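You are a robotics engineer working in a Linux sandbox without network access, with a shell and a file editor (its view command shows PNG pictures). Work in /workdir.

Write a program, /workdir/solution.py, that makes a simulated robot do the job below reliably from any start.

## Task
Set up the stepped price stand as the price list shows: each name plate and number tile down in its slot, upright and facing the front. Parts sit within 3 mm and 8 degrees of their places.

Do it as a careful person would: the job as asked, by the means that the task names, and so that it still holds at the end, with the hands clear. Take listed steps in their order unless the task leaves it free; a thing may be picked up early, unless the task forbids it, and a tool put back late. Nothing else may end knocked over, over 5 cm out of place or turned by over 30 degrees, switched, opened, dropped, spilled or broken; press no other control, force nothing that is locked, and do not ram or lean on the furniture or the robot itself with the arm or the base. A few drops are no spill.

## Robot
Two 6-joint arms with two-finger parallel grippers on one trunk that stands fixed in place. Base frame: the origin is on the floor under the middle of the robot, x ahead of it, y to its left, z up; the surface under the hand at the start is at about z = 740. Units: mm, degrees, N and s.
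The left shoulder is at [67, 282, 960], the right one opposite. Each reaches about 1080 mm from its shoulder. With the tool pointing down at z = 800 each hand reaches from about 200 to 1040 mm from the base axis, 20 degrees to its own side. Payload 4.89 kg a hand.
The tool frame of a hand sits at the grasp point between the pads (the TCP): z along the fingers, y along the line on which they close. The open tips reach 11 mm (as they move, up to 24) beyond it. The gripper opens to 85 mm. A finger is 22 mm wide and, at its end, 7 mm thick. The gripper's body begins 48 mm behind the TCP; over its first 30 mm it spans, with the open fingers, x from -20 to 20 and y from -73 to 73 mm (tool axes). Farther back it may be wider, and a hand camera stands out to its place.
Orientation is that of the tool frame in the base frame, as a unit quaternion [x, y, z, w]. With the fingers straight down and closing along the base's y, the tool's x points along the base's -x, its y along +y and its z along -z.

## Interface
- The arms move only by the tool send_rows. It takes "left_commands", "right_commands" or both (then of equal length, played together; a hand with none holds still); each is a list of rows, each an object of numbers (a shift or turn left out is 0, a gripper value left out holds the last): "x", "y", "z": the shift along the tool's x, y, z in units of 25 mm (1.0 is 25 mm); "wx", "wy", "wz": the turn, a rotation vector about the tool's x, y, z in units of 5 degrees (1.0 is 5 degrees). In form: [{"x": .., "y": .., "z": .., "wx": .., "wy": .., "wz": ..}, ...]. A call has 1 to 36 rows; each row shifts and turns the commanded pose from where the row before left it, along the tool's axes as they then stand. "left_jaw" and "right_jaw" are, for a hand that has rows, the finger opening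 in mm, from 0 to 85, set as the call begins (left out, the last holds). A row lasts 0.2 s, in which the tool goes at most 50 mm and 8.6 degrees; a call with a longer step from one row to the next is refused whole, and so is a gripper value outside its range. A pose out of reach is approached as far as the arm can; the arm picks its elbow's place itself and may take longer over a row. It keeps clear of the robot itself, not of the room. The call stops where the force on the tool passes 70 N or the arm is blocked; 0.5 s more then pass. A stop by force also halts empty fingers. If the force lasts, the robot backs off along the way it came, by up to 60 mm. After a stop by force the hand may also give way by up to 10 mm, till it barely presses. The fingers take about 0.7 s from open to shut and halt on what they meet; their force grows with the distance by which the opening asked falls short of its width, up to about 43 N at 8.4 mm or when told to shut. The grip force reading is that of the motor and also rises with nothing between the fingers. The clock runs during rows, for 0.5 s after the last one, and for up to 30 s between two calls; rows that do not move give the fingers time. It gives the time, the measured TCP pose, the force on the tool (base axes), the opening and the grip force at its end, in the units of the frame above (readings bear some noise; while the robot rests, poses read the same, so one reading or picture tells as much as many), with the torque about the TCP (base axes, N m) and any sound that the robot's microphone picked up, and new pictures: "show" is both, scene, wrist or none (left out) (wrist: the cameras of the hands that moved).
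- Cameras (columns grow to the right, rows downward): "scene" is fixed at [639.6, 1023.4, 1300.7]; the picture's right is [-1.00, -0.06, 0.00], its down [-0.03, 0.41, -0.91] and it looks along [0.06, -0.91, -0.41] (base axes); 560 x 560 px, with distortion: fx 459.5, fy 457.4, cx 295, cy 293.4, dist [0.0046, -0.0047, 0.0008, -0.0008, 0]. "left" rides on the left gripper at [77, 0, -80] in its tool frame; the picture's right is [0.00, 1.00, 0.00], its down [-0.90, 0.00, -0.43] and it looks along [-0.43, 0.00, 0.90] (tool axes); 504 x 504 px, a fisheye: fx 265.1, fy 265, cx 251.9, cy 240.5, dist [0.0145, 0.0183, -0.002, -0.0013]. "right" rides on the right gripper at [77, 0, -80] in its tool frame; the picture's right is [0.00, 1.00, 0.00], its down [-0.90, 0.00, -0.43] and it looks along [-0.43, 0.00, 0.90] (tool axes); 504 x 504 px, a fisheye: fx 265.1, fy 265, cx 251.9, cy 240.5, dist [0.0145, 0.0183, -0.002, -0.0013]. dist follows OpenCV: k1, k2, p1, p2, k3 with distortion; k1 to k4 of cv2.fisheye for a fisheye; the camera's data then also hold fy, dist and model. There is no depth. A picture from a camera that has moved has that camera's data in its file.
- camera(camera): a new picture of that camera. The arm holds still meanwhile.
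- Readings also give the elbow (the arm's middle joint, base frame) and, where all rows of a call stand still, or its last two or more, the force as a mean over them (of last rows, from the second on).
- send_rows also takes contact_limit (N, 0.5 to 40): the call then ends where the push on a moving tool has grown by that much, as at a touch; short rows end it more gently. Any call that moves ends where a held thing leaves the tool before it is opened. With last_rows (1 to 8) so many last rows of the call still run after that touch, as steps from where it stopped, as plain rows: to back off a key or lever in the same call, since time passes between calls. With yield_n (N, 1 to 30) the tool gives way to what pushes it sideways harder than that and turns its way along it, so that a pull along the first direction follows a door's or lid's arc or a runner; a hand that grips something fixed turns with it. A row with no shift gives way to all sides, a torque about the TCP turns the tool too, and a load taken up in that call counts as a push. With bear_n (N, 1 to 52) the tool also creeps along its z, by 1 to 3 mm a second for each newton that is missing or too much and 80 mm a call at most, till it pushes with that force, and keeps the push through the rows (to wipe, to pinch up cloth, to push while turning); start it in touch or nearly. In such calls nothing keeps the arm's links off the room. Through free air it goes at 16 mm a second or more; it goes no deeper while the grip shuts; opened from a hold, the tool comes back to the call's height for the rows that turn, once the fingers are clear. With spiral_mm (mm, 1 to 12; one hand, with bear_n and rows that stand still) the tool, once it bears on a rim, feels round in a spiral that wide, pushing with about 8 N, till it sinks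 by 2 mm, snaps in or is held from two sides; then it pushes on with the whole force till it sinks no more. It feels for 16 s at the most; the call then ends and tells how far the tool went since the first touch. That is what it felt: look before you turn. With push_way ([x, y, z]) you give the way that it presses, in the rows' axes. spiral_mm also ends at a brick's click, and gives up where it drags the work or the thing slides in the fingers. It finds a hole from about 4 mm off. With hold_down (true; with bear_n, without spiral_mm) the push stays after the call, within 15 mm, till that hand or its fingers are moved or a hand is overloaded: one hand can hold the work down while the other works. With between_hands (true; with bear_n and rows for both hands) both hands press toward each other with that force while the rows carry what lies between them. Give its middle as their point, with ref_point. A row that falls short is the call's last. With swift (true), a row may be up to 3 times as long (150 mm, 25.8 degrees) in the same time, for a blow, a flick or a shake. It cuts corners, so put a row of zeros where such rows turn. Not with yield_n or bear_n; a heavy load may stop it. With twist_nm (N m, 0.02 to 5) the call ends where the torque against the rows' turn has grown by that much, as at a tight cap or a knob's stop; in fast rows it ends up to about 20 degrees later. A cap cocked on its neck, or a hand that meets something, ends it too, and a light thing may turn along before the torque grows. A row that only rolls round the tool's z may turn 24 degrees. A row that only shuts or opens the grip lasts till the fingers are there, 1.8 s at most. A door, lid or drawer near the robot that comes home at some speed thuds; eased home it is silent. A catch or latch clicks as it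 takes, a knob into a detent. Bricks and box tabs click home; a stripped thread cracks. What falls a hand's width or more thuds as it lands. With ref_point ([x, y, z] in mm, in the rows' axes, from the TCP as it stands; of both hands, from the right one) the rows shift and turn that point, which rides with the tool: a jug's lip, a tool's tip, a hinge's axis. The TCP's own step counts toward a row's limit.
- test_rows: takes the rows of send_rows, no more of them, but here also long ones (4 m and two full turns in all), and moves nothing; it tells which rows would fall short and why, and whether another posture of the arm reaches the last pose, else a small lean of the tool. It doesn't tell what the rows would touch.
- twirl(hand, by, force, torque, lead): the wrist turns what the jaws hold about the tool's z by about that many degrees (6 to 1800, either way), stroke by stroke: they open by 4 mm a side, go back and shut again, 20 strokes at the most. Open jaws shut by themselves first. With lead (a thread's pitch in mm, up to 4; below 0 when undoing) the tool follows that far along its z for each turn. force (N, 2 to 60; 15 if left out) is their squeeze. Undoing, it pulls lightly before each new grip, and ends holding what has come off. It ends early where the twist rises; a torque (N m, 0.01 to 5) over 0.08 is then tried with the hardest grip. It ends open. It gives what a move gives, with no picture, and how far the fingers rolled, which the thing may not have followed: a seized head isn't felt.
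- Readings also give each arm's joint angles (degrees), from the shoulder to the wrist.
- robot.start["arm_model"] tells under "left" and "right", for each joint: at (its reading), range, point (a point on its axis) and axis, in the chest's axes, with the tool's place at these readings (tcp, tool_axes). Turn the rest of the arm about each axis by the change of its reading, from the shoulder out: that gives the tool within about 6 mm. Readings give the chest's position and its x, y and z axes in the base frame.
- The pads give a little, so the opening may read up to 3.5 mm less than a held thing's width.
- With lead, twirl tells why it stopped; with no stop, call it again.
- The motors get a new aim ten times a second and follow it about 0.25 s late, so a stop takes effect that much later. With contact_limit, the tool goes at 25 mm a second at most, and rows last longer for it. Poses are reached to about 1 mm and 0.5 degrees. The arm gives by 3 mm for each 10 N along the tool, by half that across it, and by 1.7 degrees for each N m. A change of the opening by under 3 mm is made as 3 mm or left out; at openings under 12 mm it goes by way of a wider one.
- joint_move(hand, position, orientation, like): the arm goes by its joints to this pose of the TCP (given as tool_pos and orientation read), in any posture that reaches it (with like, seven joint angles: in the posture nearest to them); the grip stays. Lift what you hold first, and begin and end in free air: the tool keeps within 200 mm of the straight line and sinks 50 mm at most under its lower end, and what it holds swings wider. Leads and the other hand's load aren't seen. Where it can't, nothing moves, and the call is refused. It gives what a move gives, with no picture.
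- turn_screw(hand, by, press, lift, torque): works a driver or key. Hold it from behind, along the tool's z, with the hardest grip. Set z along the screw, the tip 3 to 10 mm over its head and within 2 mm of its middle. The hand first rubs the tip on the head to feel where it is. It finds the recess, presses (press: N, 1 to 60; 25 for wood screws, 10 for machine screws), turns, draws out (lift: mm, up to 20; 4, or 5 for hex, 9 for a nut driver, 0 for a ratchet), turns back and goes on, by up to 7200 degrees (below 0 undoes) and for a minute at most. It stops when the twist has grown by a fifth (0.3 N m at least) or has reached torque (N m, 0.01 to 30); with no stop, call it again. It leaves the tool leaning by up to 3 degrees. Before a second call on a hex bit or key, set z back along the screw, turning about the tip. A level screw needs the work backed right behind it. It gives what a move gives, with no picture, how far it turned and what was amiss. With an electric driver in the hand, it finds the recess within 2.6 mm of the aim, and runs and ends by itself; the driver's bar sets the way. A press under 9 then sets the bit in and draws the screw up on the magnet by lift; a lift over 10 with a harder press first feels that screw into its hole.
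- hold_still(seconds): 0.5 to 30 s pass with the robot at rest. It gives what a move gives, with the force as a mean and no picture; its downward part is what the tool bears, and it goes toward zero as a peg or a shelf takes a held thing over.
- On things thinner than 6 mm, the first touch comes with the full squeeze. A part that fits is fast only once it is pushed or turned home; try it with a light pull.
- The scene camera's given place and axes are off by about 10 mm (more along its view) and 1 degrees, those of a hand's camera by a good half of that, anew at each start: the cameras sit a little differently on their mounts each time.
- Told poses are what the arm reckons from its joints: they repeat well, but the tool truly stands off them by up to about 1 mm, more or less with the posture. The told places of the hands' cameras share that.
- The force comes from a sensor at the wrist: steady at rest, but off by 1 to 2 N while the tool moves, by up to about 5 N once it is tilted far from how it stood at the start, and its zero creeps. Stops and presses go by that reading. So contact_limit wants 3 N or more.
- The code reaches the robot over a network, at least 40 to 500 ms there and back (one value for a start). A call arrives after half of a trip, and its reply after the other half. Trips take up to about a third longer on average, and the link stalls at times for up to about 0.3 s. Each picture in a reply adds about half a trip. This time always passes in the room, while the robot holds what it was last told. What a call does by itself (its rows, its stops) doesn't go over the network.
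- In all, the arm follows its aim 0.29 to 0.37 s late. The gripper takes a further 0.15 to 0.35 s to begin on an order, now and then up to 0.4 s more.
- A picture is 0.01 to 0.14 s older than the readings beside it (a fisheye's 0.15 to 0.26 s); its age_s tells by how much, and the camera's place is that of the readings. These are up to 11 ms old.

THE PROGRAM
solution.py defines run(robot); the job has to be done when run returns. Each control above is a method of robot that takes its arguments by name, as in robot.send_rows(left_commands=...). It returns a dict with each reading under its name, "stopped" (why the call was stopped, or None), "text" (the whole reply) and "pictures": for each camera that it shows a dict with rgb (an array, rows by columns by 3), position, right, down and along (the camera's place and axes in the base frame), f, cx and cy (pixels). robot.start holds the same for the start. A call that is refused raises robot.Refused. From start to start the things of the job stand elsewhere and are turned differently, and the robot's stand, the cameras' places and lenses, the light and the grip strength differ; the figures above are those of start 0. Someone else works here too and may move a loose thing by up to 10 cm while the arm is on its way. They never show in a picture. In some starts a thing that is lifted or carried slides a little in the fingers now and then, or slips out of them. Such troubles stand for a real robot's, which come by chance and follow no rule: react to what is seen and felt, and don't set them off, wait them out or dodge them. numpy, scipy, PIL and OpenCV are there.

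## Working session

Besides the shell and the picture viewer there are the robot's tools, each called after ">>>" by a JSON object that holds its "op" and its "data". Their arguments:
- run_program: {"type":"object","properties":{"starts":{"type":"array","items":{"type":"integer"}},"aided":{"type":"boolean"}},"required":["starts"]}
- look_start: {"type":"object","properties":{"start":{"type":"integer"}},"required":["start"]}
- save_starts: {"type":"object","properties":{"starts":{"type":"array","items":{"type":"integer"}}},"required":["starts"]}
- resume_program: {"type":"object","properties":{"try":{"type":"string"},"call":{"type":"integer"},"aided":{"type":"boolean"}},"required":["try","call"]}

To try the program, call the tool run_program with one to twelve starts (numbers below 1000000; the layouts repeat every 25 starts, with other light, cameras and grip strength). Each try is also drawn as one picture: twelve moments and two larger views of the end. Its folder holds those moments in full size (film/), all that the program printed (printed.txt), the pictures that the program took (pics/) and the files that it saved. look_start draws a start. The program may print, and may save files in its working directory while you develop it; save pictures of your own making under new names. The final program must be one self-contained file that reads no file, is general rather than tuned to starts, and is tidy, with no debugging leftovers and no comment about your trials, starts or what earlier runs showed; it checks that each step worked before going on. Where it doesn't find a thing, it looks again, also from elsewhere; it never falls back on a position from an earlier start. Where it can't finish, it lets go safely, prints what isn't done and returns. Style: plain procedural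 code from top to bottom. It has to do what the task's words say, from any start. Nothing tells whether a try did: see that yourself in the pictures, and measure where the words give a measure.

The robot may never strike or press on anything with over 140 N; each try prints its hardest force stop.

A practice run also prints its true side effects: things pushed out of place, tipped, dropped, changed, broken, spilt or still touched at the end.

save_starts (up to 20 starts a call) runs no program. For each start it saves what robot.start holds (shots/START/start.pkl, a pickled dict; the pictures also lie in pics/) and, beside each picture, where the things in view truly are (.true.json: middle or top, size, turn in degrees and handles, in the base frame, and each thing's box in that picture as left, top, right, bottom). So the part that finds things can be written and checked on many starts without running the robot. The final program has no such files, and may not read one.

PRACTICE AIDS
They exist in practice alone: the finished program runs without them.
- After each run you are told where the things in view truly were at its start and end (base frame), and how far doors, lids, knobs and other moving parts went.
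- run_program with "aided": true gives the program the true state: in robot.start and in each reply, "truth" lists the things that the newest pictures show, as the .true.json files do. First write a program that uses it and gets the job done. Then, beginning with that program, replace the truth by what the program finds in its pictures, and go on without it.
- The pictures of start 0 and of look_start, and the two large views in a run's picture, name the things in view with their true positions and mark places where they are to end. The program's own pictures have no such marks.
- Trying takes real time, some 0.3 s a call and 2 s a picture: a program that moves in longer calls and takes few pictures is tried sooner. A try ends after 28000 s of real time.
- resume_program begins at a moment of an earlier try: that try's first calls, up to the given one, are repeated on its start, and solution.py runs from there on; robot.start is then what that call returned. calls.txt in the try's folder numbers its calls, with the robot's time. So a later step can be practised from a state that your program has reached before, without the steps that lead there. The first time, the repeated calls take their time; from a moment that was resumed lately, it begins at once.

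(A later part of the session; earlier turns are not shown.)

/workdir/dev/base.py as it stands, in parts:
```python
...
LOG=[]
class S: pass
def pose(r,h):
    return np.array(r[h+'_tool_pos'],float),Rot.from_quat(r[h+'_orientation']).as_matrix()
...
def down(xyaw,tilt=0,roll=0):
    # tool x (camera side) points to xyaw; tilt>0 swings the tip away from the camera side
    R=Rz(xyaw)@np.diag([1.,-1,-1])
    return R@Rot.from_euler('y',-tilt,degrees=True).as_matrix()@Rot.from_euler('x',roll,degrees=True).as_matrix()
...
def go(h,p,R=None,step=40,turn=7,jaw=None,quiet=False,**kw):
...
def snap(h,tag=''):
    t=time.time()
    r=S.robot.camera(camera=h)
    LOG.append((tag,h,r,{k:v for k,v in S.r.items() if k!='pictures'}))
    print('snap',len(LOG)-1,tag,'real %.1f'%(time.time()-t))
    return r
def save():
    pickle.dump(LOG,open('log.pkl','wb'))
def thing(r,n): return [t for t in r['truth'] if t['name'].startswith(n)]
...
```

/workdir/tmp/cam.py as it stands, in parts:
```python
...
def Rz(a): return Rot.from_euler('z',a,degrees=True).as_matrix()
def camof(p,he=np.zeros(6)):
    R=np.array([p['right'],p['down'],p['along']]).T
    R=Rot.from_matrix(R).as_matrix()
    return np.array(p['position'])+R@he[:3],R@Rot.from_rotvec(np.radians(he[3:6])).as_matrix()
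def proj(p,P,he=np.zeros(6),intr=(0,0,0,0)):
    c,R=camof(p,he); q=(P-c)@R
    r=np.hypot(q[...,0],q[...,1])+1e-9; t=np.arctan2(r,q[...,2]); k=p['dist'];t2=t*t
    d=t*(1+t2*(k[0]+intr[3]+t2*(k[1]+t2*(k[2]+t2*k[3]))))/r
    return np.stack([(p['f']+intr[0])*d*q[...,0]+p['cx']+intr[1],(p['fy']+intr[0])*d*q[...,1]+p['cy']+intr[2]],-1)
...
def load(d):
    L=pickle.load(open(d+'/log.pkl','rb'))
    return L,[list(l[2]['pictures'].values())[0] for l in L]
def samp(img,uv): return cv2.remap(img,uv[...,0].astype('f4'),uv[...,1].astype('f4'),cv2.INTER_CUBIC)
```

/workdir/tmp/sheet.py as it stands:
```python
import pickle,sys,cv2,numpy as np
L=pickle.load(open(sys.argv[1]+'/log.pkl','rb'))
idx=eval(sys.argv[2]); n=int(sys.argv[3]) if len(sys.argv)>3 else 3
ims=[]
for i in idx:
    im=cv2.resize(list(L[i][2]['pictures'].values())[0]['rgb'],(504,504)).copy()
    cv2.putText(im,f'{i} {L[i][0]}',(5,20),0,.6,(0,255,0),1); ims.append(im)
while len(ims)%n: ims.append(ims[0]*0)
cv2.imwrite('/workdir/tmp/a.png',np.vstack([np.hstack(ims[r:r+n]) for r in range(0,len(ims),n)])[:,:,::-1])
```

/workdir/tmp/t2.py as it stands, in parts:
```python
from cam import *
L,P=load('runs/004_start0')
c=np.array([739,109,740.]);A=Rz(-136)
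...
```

View /workdir/tmp/a.png

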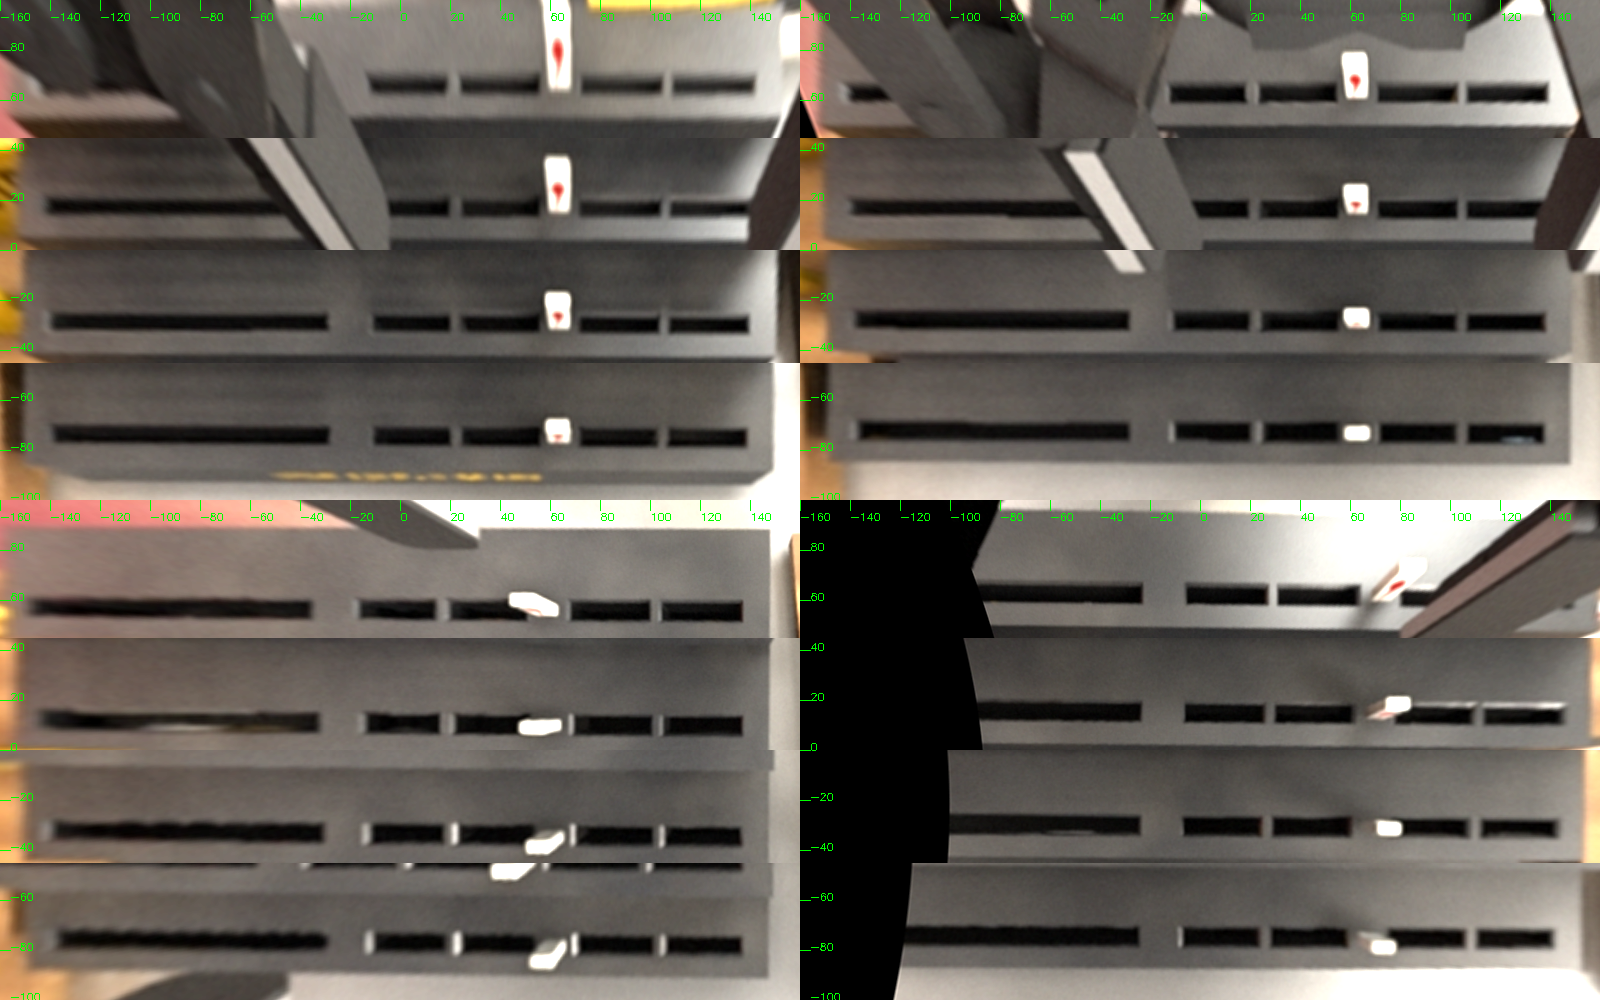

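```bash
cd /workdir; cat > tmp/fitgeo.py <<'E'
from cam import *
from scipy.optimize import least_squares
import sys
L,P=load('runs/004_start0')
ids=[0,1,2,3,4,5,6,7,8,9,10,12,13,14]
names='x y yaw h0 h1 h2 h3 h4 h5 z0 dz y0 dy wy wx s0 s1 s2 s3 s4 bias f cx cy k L'.split()
v=np.array([739,109,-136,0,0,0,0,0,0,28,32,-76,45,3.6,.6,-84,6,42,89,124,0,0,0,0,0,152.])
def edges(v):
    g=dict(zip(names,v));pts=[];nrm=[];kind=[]
    for r in range(4):
        z=g['z0']+r*g['dz'];y=g['y0']+r*g['dy']
        for c in range(5):
            x=g[f's{c}'];hw=(56 if c==0 else 15)
            for s in (-1,1):
                for t in np.arange(-hw+4,hw-3,5.5): pts.append((x+t,y+s*g['wy'],z));nrm.append((0,s,0));kind.append(1)
                for t in (-1,1): pts.append((x+s*(hw+g['wx']),y+t,z));nrm.append((s,0,0));kind.append(1)
        for s in (-1,1):
            for t in range(5,40,8): pts.append((s*g['L'],-90+45*r+t,z));nrm.append((s,0,0));kind.append(0)
    for t in range(-140,141,14):
        pts.append((t,-90,g['z0']));nrm.append((0,-1,0));kind.append(0)
        pts.append((t,90,g['z0']+3*g['dz']));nrm.append((0,1,0));kind.append(0)
    A=Rz(g['yaw'])
    return np.array(pts)@A.T+[g['x'],g['y'],740],np.array(nrm,float)@A.T,np.array(kind)
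def measure(v,R):
    W,N,kind=edges(v);obs=[]
    for i in ids:
        p=P[i];he=v[3:9];it=v[21:25];c,_=camof(p,he)
        u=proj(p,W,he,it);T=proj(p,W+np.cross(N,[0,0,1.]),he,it)-u;T/=np.linalg.norm(T,axis=1)[:,None]
        n=T[:,::-1]*[1,-1];n*=np.sign(((proj(p,W+N,he,it)-u)*n).sum(1))[:,None]
        ok=(np.hypot(*(u-252).T)<250)&((u[:,1]<290)|((abs(u[:,0]-252)<75)&(u[:,1]<420)&(i!=10)))
        d=c-W;d/=np.linalg.norm(d,axis=1)[:,None]
        ok&=(d[:,2]>.45)&((kind==1)|((d*N).sum(1)<-.05))
        s=np.arange(-R-1,R+1.01,.25)
        g=p['rgb'].astype('f4').mean(2)
        pr=sum(samp(g,u[:,None]+s[None,:,None]*n[:,None]+k*T[:,None]) for k in (-1,0,1))/3
        gr=pr[:,6:]-pr[:,:-6];ss=s[3:-3]
        j=gr[:,1:-1].argmax(1)+1;a=np.arange(len(j));m=gr[a,j]
        off=ss[j]+.25*.5*(gr[a,j+1]-gr[a,j-1])/np.maximum(2*m-gr[a,j+1]-gr[a,j-1],1e-3)
        ok&=(m>8)&(abs(off)<R)&((kind==0)|(pr.max(1)<110))
        obs.append((i,np.where(ok)[0],(u+off[:,None]*n)[ok],n[ok]))
    return obs
def res(v,obs,split=False):
    W,N,kind=edges(v)
    o=[((proj(P[i],W[k],v[3:9],v[21:25])-q)*n).sum(1)+v[20] for i,k,q,n in obs]
    return o if split else np.concatenate(o)
def fit(v,free,R):
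    obs=measure(v,R);ix=[names.index(f) for f in free]
    def f(x):
        w=v.copy();w[ix]=x;return res(w,obs)
    s=least_squares(f,v[ix],loss='cauchy',f_scale=R/6,max_nfev=8);v=v.copy();v[ix]=s.x
    print(R,len(s.fun),'mad',np.median(abs(s.fun)).round(3));return v,obs
for R in (10,8,6,4): v,obs=fit(v,names[:12],R)
for R in (4,3,2,2): v,obs=fit(v,names[:21],R)
print(dict(zip(names,v.round(2).tolist())));print([round(float(np.median(abs(r))),2) for r in res(v,obs,True)])
np.save('tmp/v.npy',v)
for R in (2,2): v,obs=fit(v,names,R)
print(dict(zip(names,v.round(3).tolist())));print([round(float(np.median(abs(r))),2) for r in res(v,obs,True)])
for o in obs:
    def f(x):
        w=v.copy();w[:3]+=x[:3];w[9]+=x[3];return res(w,[o])
    s=least_squares(f,np.zeros(4),loss='cauchy',f_scale=.3);print(o[0],len(o[1]),s.x.round(2),np.median(abs(s.fun)).round(2))
E
python3 tmp/fitgeo.py
```

```text
10 3967 mad 0.914
8 4080 mad 0.476
6 4104 mad 0.455
4 4133 mad 0.45
4 4131 mad 0.376
3 4153 mad 0.378
2 4113 mad 0.368
2 4109 mad 0.367
{'x': 738.6, 'y': 109.87, 'yaw': -135.9, 'h0': -3.69, 'h1': -6.46, 'h2': 1.65, 'h3': -0.44, 'h4': 0.48, 'h5': -0.39, 'z0': 26.8, 'dz': 32.1, 'y0': -76.87, 'dy': 44.89, 'wy': 3.68, 'wx': 0.77, 's0': -84.64, 's1': 5.45, 's2': 41.38, 's3': 89.49, 's4': 125.42, 'bias': -0.26, 'f': 0.0, 'cx': 0.0, 'cy': 0.0, 'k': 0.0, 'L': 152.0}
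[0.24, 0.25, 0.44, 0.32, 0.28, 0.37, 0.33, 0.27, 0.29, 0.45, 0.29, 1.14, 0.38, 0.36]
2 4109 mad 0.357
2 4097 mad 0.35
{'x': 738.736, 'y': 110.044, 'yaw': -135.88, 'h0': -3.856, 'h1': -6.633, 'h2': 1.549, 'h3': -0.097, 'h4': -0.15, 'h5': -0.387, 'z0': 26.786, 'dz': 32.093, 'y0': -76.825, 'dy': 44.889, 'wy': 3.762, 'wx': 0.849, 's0': -84.409, 's1': 5.715, 's2': 41.588, 's3': 89.726, 's4': 125.718, 'bias': -0.341, 'f': 0.15, 'cx': -3.027, 'cy': -1.748, 'k': -0.001, 'L': 152.421}
[0.24, 0.28, 0.5, 0.31, 0.3, 0.34, 0.34, 0.3, 0.31, 0.39, 0.27, 0.95, 0.41, 0.34]
0 402 [-0.1   0.23  0.01  0.28] 0.24
1 298 [ 0.1  -0.14 -0.06 -0.  ] 0.24
2 292 [-0.11 -0.49 -0.08  0.45] 0.25
3 276 [ 0.61  0.61 -0.01 -0.01] 0.3
4 266 [ 0.16  0.28 -0.07  0.36] 0.26
5 175 [ 0.84  0.55 -0.09 -0.47] 0.2
6 268 [-0.06 -0.19 -0.05  0.26] 0.31
7 354 [-0.04  0.05  0.07 -0.14] 0.27
8 365 [ 0.08 -0.16  0.06  0.05] 0.26
9 315 [-0.19  0.2  -0.05 -0.19] 0.28
10 101 [-0.13  0.22  0.08  0.1 ] 0.23
12 341 [-1.16  0.31 -0.12  0.05] 0.21
13 306 [-0.27 -0.07 -0.1   0.2 ] 0.28
14 338 [0.51 0.25 0.01 0.04] 0.25
```

```bash
cd /workdir; cat > dev/e2.py <<'E'
def fine(h,p,R,n=3):
    for i in range(n):
        go(h,p,R,quiet=True)
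        p1,R1=pose(S.r,h); print('   fine',np.round(p1-p,1),np.round(np.degrees(Rot.from_matrix(R1@R.T).as_rotvec()),2))
def main(robot):
    st=thing(robot.start,'stepped')[0]; c=np.array([738.7,109.5,740]);Y=-135.9;A=Rz(Y)
    go('left',[450,600,1150],down(210))
    h='right'
    go(h,c+A@[100,-60,360],down(Y))
    p=c+A@[60,-22,170];R=down(Y)
    for d in ([40,0,0],[-40,0,0],[0,40,0],[0,-40,0],[0,0,40]):
        go(h,p+d,R,quiet=True);go(h,p,R);snap(h,'rep');S.r=robot.hold_still(seconds=1);print(S.r[h+'_tool_pos']-p);snap(h,'rep2')
        fine(h,p,R,2);snap(h,'rep3')
    print('small steps')
    for k in range(6):
        S.r=robot.send_rows(right_commands=[{'y':.3/25}]);print(np.round(R.T@(S.r[h+'_tool_pos']-p),2))
    for k in range(6):
        S.r=robot.send_rows(right_commands=[{'y':-.3/25}]);print(np.round(R.T@(S.r[h+'_tool_pos']-p),2))
    for k in range(4):
        S.r=robot.send_rows(right_commands=[{}]);print(np.round(R.T@(S.r[h+'_tool_pos']-p),2))
    t=thing(robot.start,'number zero')[0];q=np.array(t['centre']);Rq=down(t['yaw'])
    go(h,q+[0,0,150],Rq,jaw=24);snap(h,'tile')
    go(h,q+[0,0,65],Rq);snap(h,'tile')
    go(h,q+[0,0,28],Rq,step=10);fine(h,q+[0,0,28],Rq,1);snap(h,'tile')
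    go(h,q+[0,0,28],Rq,jaw=0);print(S.r[h+'_grasp_force']);snap(h,'shut')
    go(h,q+[0,0,55],Rq,step=8);snap(h,'held')
    go(h,q+[0,0,200],Rq)
    s=c+A@[125.5,13,91]
    go(h,s+[0,0,140],R);snap(h,'over')
    for dx,dy in [(0,0),(0,1),(0,-1),(0,2),(0,-2),(0,3),(1,0),(-1,0),(2,0),(-2,0),(3,0),(0,0)]:
        o=s+A@[dx,dy,0]
        print('== offset',dx,dy)
        go(h,o+[0,0,54+4],R,quiet=True);fine(h,o+[0,0,58],R,1)
        if dx==dy==0: snap(h,'above')
        go(h,o+[0,0,54-18],R,step=3,contact_limit=7);print('   local',np.round(A.T@(S.r[h+'_tool_pos']-s)-[0,0,54],1),np.round(A.T@S.r[h+'_force'],1))
        if dx==dy==0: snap(h,'in')
        go(h,pose(S.r,h)[0]*[1,1,0]+[0,0,o[2]+58],quiet=True,step=8)
    go(h,s+[0,0,54-18],R,step=3,contact_limit=7)
    go(h,pose(S.r,h)[0]+[0,0,1],jaw=20);snap(h,'open')
    go(h,s+[0,0,85],R,step=10);snap(h,'left')
E
cat dev/base.py dev/e2.py > solution.py
```

```text
(no output)
```

>>> {"op": "run_program", "data": {"starts": [0], "aided": true}}

```text
start 0: the program ran to its end; ended at 132 s after 129 calls; force stops 0; side effects: none; picture: runs/005_start0/film.png
truly, at the start (base frame, mm): stepped price stand middle [739.0, 109.0, 809.0], turned -136.0 degrees; kilo name plate middle [842.0, 347.0, 772.0], turned -133.0 degrees; number six tile middle [657.0, -108.0, 772.0], turned -131.0 degrees; number four tile middle [520.0, -128.0, 772.0], turned -131.0 degrees; number nine tile middle [553.0, -227.0, 772.0], turned -131.0 degrees; number zero tile middle [522.0, 11.0, 772.0], turned -131.0 degrees; takeaway name plate middle [1065.0, 324.0, 772.0], turned -133.0 degrees; number one tile middle [417.0, -109.0, 772.0], turned -131.0 degrees; number nine tile middle [518.0, -267.0, 772.0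], turned -131.0 degrees; number five tile middle [485.0, -168.0, 772.0], turned -131.0 degrees; number zero tile middle [487.0, -29.0, 772.0], turned -131.0 degrees; burger name plate middle [908.0, 286.0, 772.0], turned -133.0 degrees; number one tile middle [382.0, -148.0, 772.0], turned -131.0 degrees; number three tile middle [555.0, -88.0, 772.0], turned -131.0 degrees; number eight tile middle [587.0, -188.0, 772.0], turned -131.0 degrees; number zero tile middle [452.0, -69.0, 772.0], turned -131.0 degrees
truly, at the end (base frame, mm): stepped price stand middle [739.0, 109.0, 809.0], turned -136.0 degrees; kilo name plate middle [842.0, 347.0, 772.0], turned -133.0 degrees; number six tile middle [657.0, -108.0, 772.0], turned -131.0 degrees; number four tile middle [520.0, -128.0, 772.0], turned -131.0 degrees; number nine tile middle [552.0, -227.0, 772.0], turned -131.0 degrees; number zero tile middle [657.0, 13.0, 842.0], turned -136.0 degrees; takeaway name plate middle [1065.0, 324.0, 772.0], turned -133.0 degrees; number one tile middle [417.0, -109.0, 772.0], turned -131.0 degrees; number nine tile middle [518.0, -267.0, 772.0], turned -131.0 degrees; number five tile middle [485.0, -168.0, 772.0], turned -131.0 degrees; number zero tile middle [487.0, -29.0, 772.0], turned -131.0 degrees; burger name plate middle [908.0, 286.0, 772.0], turned -133.0 degrees; number one tile middle [382.0, -148.0, 772.0], turned -131.0 degrees; number three tile middle [555.0, -88.0, 772.0], turned -131.0 degrees; number eight tile middle [587.0, -187.0, 772.0], turned -131.0 degrees; number zero tile middle [452.0, -69.0, 772.0], turned -131.0 degrees
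  0.6] [ 0.21  0.09 -0.05]
go right [658.3  13.5 867. ] err [-0.2  0.5  2.5] [-0.23 -0.34  0.42] F [-2.0, -0.5, 5.1] M [0.01, 0.04, -0.05] w 6.0 None t 105.2 real 2.3 [25.6, 40.3, 0.0, 76.0, 116.4, 90.4, -18.9]
   local [ -1.2  -0.5 -15.5] [ 1.8 -1.   5.1]
== offset 2 0
   fine [-0.4 -0.9  0.8] [-0.34 -0.38 -0.05]
go right [656.2  11.4 867. ] err [-0.6 -0.  18.6] [-0.28 -0.24 -0.05] F [0.2, -0.2, 0.1] M [0.03, 0.06, 0.01] w 6.0 stopped in row 4 (right hand): the force on the tool changed by as much as was asked; the commanded pose now lies on the row's line, as far along as the tool got t 110.0 real 1.4 [25.5, 38.8, 0.0, 75.8, 114.9, 90.4, -18.5]
   local [ 2.4 -0.4  0.6] [-0.   0.3  0.1]
== offset -2 0
   fine [-0.5 -0.6 -0.2] [-0.04  0.11 -0.05]
go right [659.1  14.2 867. ] err [-0.2 -0.3 17.1] [-0.3   0.13 -0.05] F [-0.4, 0.4, 0.3] M [-0.05, -0.04, 0.02] w 6.0 stopped in row 5 (right hand): the force on the tool changed by as much as was asked; the commanded pose now lies on the row's line, as far along as the tool got t 114.5 real 1.5 [25.5, 39.6, 0.0, 74.6, 114.0, 90.2, -18.5]
   local [-1.7  0.1 -0.9] [ 0.  -0.6  0.3]
== offset 3 0
   fine [ 0.1 -0.2 -0.5] [-0.34 -0.38 -0.05]
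go right [655.5  10.7 867. ] err [ 0.1 -0.1 18.4] [-0.23 -0.34 -0.05] F [0.3, -0.3, 0.4] M [0.05, 0.06, 0.0] w 6.0 stopped in row 4 (right hand): the force on the tool changed by as much as was asked; the commanded pose now lies on the row's line, as far along as the tool got t 118.9 real 1.8 [25.5, 38.8, 0.0, 76.0, 115.0, 90.4, -18.5]
   local [3.  0.2 0.4] [-0.   0.4  0.4]
== offset 0 0
   fine [-0.2  0.1  0.4] [ 0.17  0.19 -0.05]
snap 23 above real 0.8
go right [657.6  12.8 867. ] err [0.1 0.5 2.5] [-0.04  0.11  0.42] F [-1.6, 1.4, 4.4] M [0.05, 0.0, -0.02] w 6.0 None t 124.3 real 2.4 [25.5, 40.2, 0.0, 75.9, 116.0, 90.0, -19.0]
   local [ -0.4  -0.3 -15.5] [ 0.2 -2.1  4.4]
snap 24 in real 1.1
go right [657.6  12.8 867. ] err [0.1 0.4 2.5] [-0.06 -0.15 -0.05] F [0.0, 0.2, 2.9] M [0.04, 0.06, 0.02] w 6.0 None t 128.0 real 2.4 [25.5, 40.1, 0.0, 76.2, 116.5, 90.2, -18.5]
go right [657.7  13.2 870.5] err [ 0.1 -0.3 -2. ] [ 0.4  -0.08  0.  ] F [-0.5, -0.2, -0.4] M [0.03, -0.07, 0.01] w 20.0 None t 129.6 real 1.3 [25.4, 40.1, 0.0, 76.5, 116.9, 89.7, -18.7]
snap 25 open real 0.8
go right [657.6  12.8 916. ] err [-0.4  0.6 -0.1] [-0.06 -0.15 -0.05] F [-0.6, 0.0, -0.6] M [0.01, -0.07, -0.01] w 20.0 None t 131.5 real 1.1 [25.6, 37.5, 0.0, 73.4, 111.1, 90.2, -18.5]
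snap 26 left real 1.0
```

```bash
cd /workdir; grep -v '^snap' runs/005_start0/printed.txt | sed -E 's/M \[[^]]*\]//; s/real.*//; s/: the force on the tool.*got//; s/go right \[[^]]*\]//' | head -100; python3 tmp/sheet.py runs/005_start0 "[15,16,17,19,20,21,22,25,26]"
```

```text
go left [ 450.  600. 1150.] err [0.2 0.  0.4] [-0.03  0.11 -0.2 ] F [-0.6, 0.7, -0.3]  w 85.2 None t 2.5 
 err [-0.4  0.4 -0.1] [-0.26  0.02 -0.05] F [0.3, 0.0, -0.2]  w 85.2 None t 5.7 
 err [-0.5 -0.2 -0.7] [ 0.24 -0.28 -0.05] F [0.7, -0.1, -0.3]  w 85.2 None t 8.7 
[-0.50234061 -0.04401076 -0.6       ]
   fine [ 0.7 -0.1  0.5] [-0.38  0.34 -0.05]
   fine [-0.5 -0.3 -0.2] [ 0.19 -0.17 -0.05]
 err [-0.2  0.2  0.2] [ 0.19  0.45 -0.05] F [-0.7, -0.3, 0.0]  w 85.2 None t 14.8 
[-0.10234061 -0.14401076 -0.2       ]
   fine [ 0.2 -0.1 -0.1] [-0.13 -0.3  -0.2 ]
   fine [-0.3  1.3 -0.2] [ 0.28  0.24 -0.05]
 err [-0.  -0.2 -0.4] [ 0.34 -0.23  0.42] F [0.0, -0.3, 0.4]  w 85.2 None t 21.1 
[-0.00234061 -0.14401076  0.        ]
   fine [ 0.1 -0.   0. ] [-0.24  0.28 -0.16]
   fine [-0.   0.1 -0.1] [ 0.24 -0.28  0.42]
 err [-0.1  0.3  0. ] [-0.19  0.17 -0.31] F [0.4, -0.4, 0.5]  w 85.2 None t 27.6 
[-0.10234061  0.25598924  0.2       ]
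   fine [-0.2  0.2  0.3] [-0.13 -0.3   0.31]
   fine [-0.1  0.2  0.3] [0.42 0.17 0.21]
 err [-0.   0.2  1.5] [-0.09  0.21  0.31] F [0.5, 0.1, 0.5]  w 85.2 None t 33.8 
[-0.20234061  0.25598924  0.3       ]
   fine [-0.2  0.3  0.3] [-0.09  0.21  0.21]
   fine [1.1 0.4 0.3] [-0.08 -0.4  -0.41]
small steps
[-0.96 -0.3  -0.3 ]
[-0.03  0.32 -0.5 ]
[-0.03  0.32 -0.3 ]
[-0.03  0.32 -0.4 ]
[-0.66  0.97 -0.4 ]
[-0.66  0.97 -0.5 ]
[-0.66  0.97 -0.5 ]
[-0.66  0.97 -0.5 ]
[-0.03  0.47 -0.2 ]
[-0.1  0.4 -0.2]
[-0.1  0.4 -0.2]
[-0.03  0.47 -0.2 ]
[-0.1  0.4 -0.2]
[-0.03  0.47 -0.2 ]
[-0.96 -0.44 -0.4 ]
[-0.96 -0.44 -0.5 ]
 err [-0.3 -0.8 -0.3] [0.   0.   0.03] F [0.8, 0.2, -0.5]  w 23.6 None t 55.2 
 err [0.  0.3 0.2] [-0.05  0.1   0.03] F [0.2, 0.1, 0.4]  w 23.6 None t 56.7 
 err [ 0.  -0.3 -0.4] [0.   0.   0.03] F [0.1, 0.0, 0.0]  w 23.6 None t 58.5 
   fine [ 0.  -0.3 -0.2] [0.   0.   0.03]
 err [0.3 0.7 0.6] [0.   0.   0.03] F [0.6, -0.5, -0.5]  w 6.0 None t 61.2 
41.1
 err [ 0.3 -0.6 -0.2] [0.   0.   0.03] F [0.0, 0.1, -0.6]  w 6.0 None t 63.0 
 err [-1.   0.3  0.2] [-0.05  0.1   0.03] F [0.7, 0.5, -0.6]  w 6.0 None t 64.7 
 err [-0.3 -0.2  0.6] [ 0.38 -0.34  0.06] F [0.0, 0.1, -0.7]  w 6.0 None t 66.3 
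== offset 0 0
   fine [ 0.2 -0.3 -0.7] [-0.15  0.06  0.06]
 err [0.4 0.1 2.6] [ 0.17  0.19 -0.41] F [-0.4, 0.3, 4.1]  w 6.0 None t 71.4 
   local [ -0.3   0.2 -15.4] [ 0.1 -0.5  4.1]
== offset 0 1
   fine [ 0.6  0.1 -0.6] [-0.26  0.02  0.06]
 err [ 0.4  0.5 17.1] [0.32 0.13 0.06] F [0.3, 0.5, -0.1]  w 6.0 stopped in row 5 (right hand) t 76.5 
   local [-0.6  0.9 -0.9] [-0.6 -0.2 -0.1]
== offset 0 -1
   fine [-0.5  0.1 -0.2] [-0.15  0.06  0.06]
 err [ 0.1 -0.3  2.6] [0.21 0.09 0.06] F [0.6, -0.3, 0.9]  w 6.0 stopped in row 8 (right hand) t 81.9 
   local [  0.2  -0.7 -15.4] [-0.2  0.6  0.9]
== offset 0 2
   fine [-0.4 -0.6  0.3] [-0.15  0.06  0.1 ]
 err [ 0.5 -0.4 18.6] [-0.21 -0.09  0.1 ] F [-0.4, 0.3, 0.9]  w 6.0 stopped in row 4 (right hand) t 86.7 
   local [-0.1  2.6  0.6] [ 0.1 -0.5  0.9]
== offset 0 -2
   fine [-0.4  0.6  0.8] [-0.21 -0.09  0.06]
 err [ 0.8  0.1 16.9] [ 0.17 -0.42 -0.05] F [0.5, -0.7, -0.5]  w 6.0 stopped in row 5 (right hand) t 91.2 
   local [-0.6 -1.6 -1.1] [ 0.1  0.9 -0.5]
== offset 0 3
   fine [-0.6  0.1  0.1] [ 0.17 -0.42  0.06]
 err [-0.5  0.1 18.5] [ 0.09 -0.21 -0.05] F [-0.1, 0.0, 0.7]  w 6.0 stopped in row 4 (right hand) t 95.5 
   local [0.3 2.6 0.5] [ 0.1 -0.1  0.7]
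== offset 1 0
   fine [-0.  -0.3 -0.7] [ 0.06  0.15 -0.05]
 err [ 0.6  0.4 16.6] [0.21 0.09 0.06] F [0.0, 0.5, 0.4]  w 6.0 stopped in row 5 (right hand) t 100.0 
   local [ 0.3  0.2 -1.4] [-0.3 -0.4  0.4]
== offset -1 0
   fine [ 0.3 -0.   0.6] [ 0.21  0.09 -0.05]
 err [-0.2  0.5  2.5] [-0.23 -0.34  0.42] F [-2.0, -0.5, 5.1]  w 6.0 None t 105.2 
   local [ -1.2  -0.5 -15.5] [ 1.8 -1.   5.1]
== offset 2 0
   fine [-0.4 -0.9  0.8] [-0.34 -0.38 -0.05]
 err [-0.6 -0.  18.6] [-0.28 -0.24 -0.05] F [0.2, -0.2, 0.1]  w 6.0 stopped in row 4 (right hand) t 110.0 
   local [ 2.4 -0.4  0.6] [-0.   0.3  0.1]
== offset -2 0
   fine [-0.5 -0.6 -0.2] [-0.04  0.11 -0.05]
 err [-0.2 -0.3 17.1] [-0.3   0.13 -0.05] F [-0.4, 0.4, 0.3]  w 6.0 stopped in row 5 (right hand) t 114.5 
   local [-1.7  0.1 -0.9] [ 0.  -0.6  0.3]
== offset 3 0
   fine [ 0.1 -0.2 -0.5] [-0.34 -0.38 -0.05]
 err [ 0.1 -0.1 18.4] [-0.23 -0.34 -0.05] F [0.3, -0.3, 0.4]  w 6.0 stopped in row 4 (right hand) t 118.9 
   local [3.  0.2 0.4] [-0.   0.4  0.4]
== offset 0 0
   fine [-0.2  0.1  0.4] [ 0.17  0.19 -0.05]
 err [0.1 0.5 2.5] [-0.04  0.11  0.42] F [-1.6, 1.4, 4.4]  w 6.0 None t 124.3 
   local [ -0.4  -0.3 -15.5] [ 0.2 -2.1  4.4]
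 err [0.1 0.4 2.5] [-0.06 -0.15 -0.05] F [0.0, 0.2, 2.9]  w 6.0 None t 128.0 
 err [ 0.1 -0.3 -2. ] [ 0.4  -0.08  0.  ] F [-0.5, -0.2, -0.4]  w 20.0 None t 129.6 
 err [-0.4  0.6 -0.1] [-0.06 -0.15 -0.05] F [-0.6, 0.0, -0.6]  w 20.0 None t 131.5 
```

View /workdir/tmp/a.png

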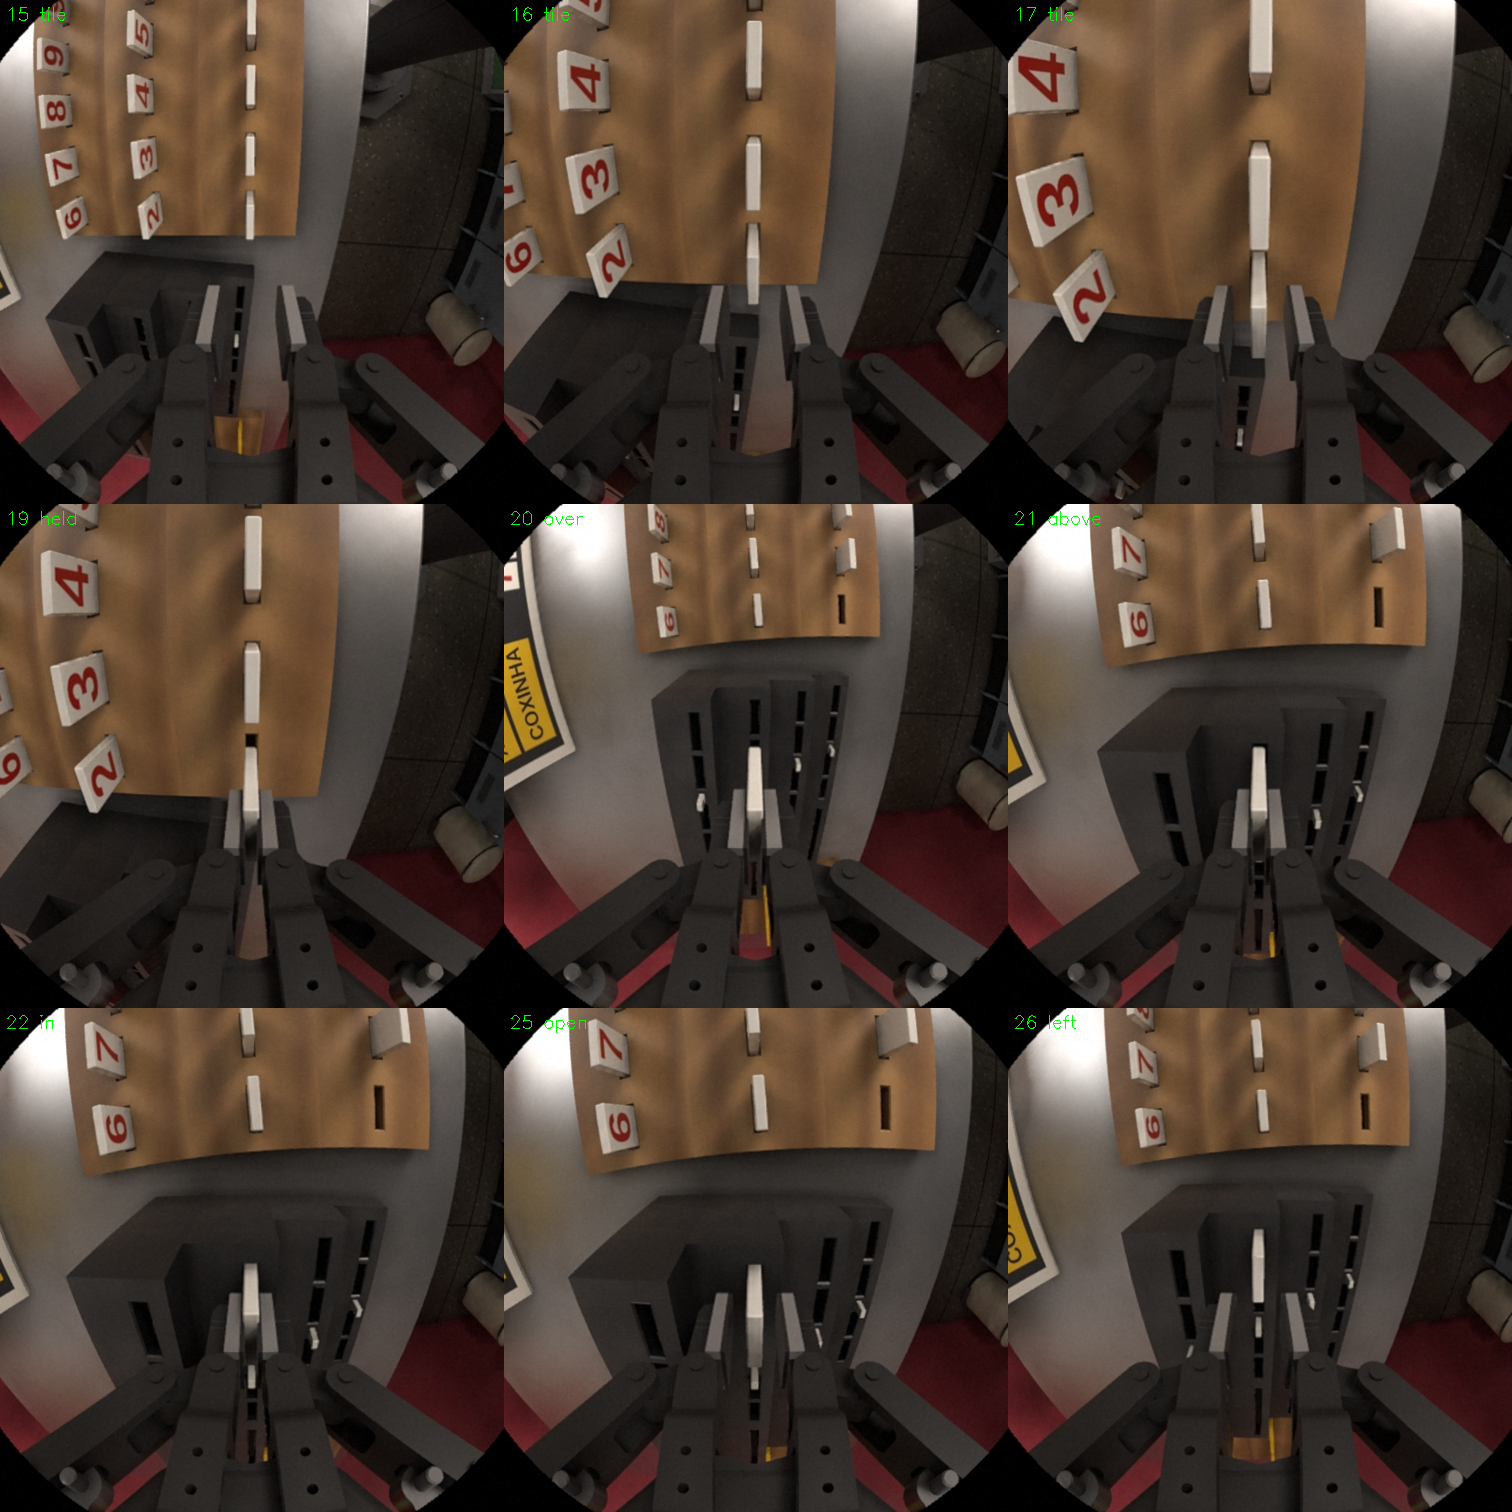

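```bash
cd /workdir; cat > dev/e3.py <<'E'
def main(robot):
    h='left'
    SX=[-84.5,5.5,41.5,89.5,125.5]
    T=[robot.start['truth']]
    held=[None]
    def g(p,R=None,tag=None,**kw):
        if tag: kw['show']='wrist'
        r=go(h,p,R,quiet=True,**kw)
        if r['stopped'] and 'as much as' not in r['stopped']: print('  STOP',r['time'],r['stopped'],r[h+'_tool_pos'],r[h+'_gripper_width'])
        for k in r:
            if 'sound' in k or 'heard' in k: print('  SOUND',k,r[k])
        if tag:
            LOG.append((tag,h,r,held[0]))
            new=r['truth']
            if [t['name'] for t in new]!=[t['name'] for t in T[0]]: print('list differs',len(new))
            else:
                for i,(a,b) in enumerate(zip(T[0],new)):
                    if i!=held[0] and (np.linalg.norm(np.array(a['centre'])-b['centre'])>2): print('  MOVED',r['time'],tag,i,a['name'],a['centre'],a['yaw'],b['centre'],b['yaw'],b['tilt'])
                T[0]=new
        return r
    def inhand(i):
        p,R=pose(S.r,h);t=T[0][i];return np.round(R.T@(t['centre']-p),1).tolist(),t['tilt'],S.r[h+'_gripper_width']
    go('right',[400,-500,1150],down(170),quiet=True)
    for row,col in [(1,0),(2,0),(3,0)]+[(r,c) for r in (1,2,3) for c in (1,2,3,4)]:
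        i=1+(3-row)*5+col
        t=T[0][i]
        g(np.array(t['centre'])*[1,1,0]+[0,0,980],down(t['yaw']),'high',jaw=22)
        t=T[0][i];q=np.array(t['centre']);Rq=down(t['yaw'])
        if t['tilt']>8: continue
        g(q+[0,0,70],Rq,'hover')
        t=T[0][i];q=np.array(t['centre']);Rq=down(t['yaw'])
        g(q+[0,0,60],Rq)
        g(q+[0,0,28],Rq,step=10);held[0]=i
        g(q+[0,0,28],Rq,'shut',jaw=0);a=inhand(i)
        g(q+[0,0,52],Rq,step=10)
        g(q*[1,1,0]+[0,0,980],Rq,'up');b=inhand(i)
        def slot():
            st=T[0][0];return np.array(st['centre'])*[1,1,0]+Rz(st['yaw'])@[SX[col],-77+45*row,768+32*row],down(st['yaw'])
        s,R=slot()
        if S.r[h+'_gripper_width']>3: g(s*[1,1,0]+[0,0,980],R)
        if S.r[h+'_gripper_width']>3: g(s+[0,0,54+25],R,'above')
        if S.r[h+'_gripper_width']<3:
            g(pose(S.r,h)[0]*[1,1,0]+[0,0,1000],None,'lost',jaw=85);print('LOST',i,T[0][i]);held[0]=None;continue
        c=inhand(i);s,R=slot()
        off=R@np.array([c[0][0] if abs(c[0][0])>1.2 else 0,0,c[0][2]+26])
        g(s-off+[0,0,4],R,step=12)
        g(s-off-[0,0,18],R,step=4,contact_limit=16);d=(S.r[h+'_tool_pos']+off-s).round(1)
        if d[2]>-8:
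            S.r=robot.send_rows(left_commands=[{}]*3,bear_n=8,spiral_mm=4);print('  spiral',S.r['stopped'],[l for l in S.r['text'].split('\n') if not l.startswith(('left','right','chest'))],(S.r[h+'_tool_pos']+off-s).round(1))
        g(pose(S.r,h)[0],jaw=18)
        g(s*[1,1,0]+[0,0,980],R,'done',step=25)
        print(i,S.r['time'],a,b,c,d,'end',(T[0][i]['centre']-slot()[0]).round(1),T[0][i]['tilt']);held[0]=None
E
cat dev/base.py dev/e3.py > solution.py
```

```text
(no output)
```

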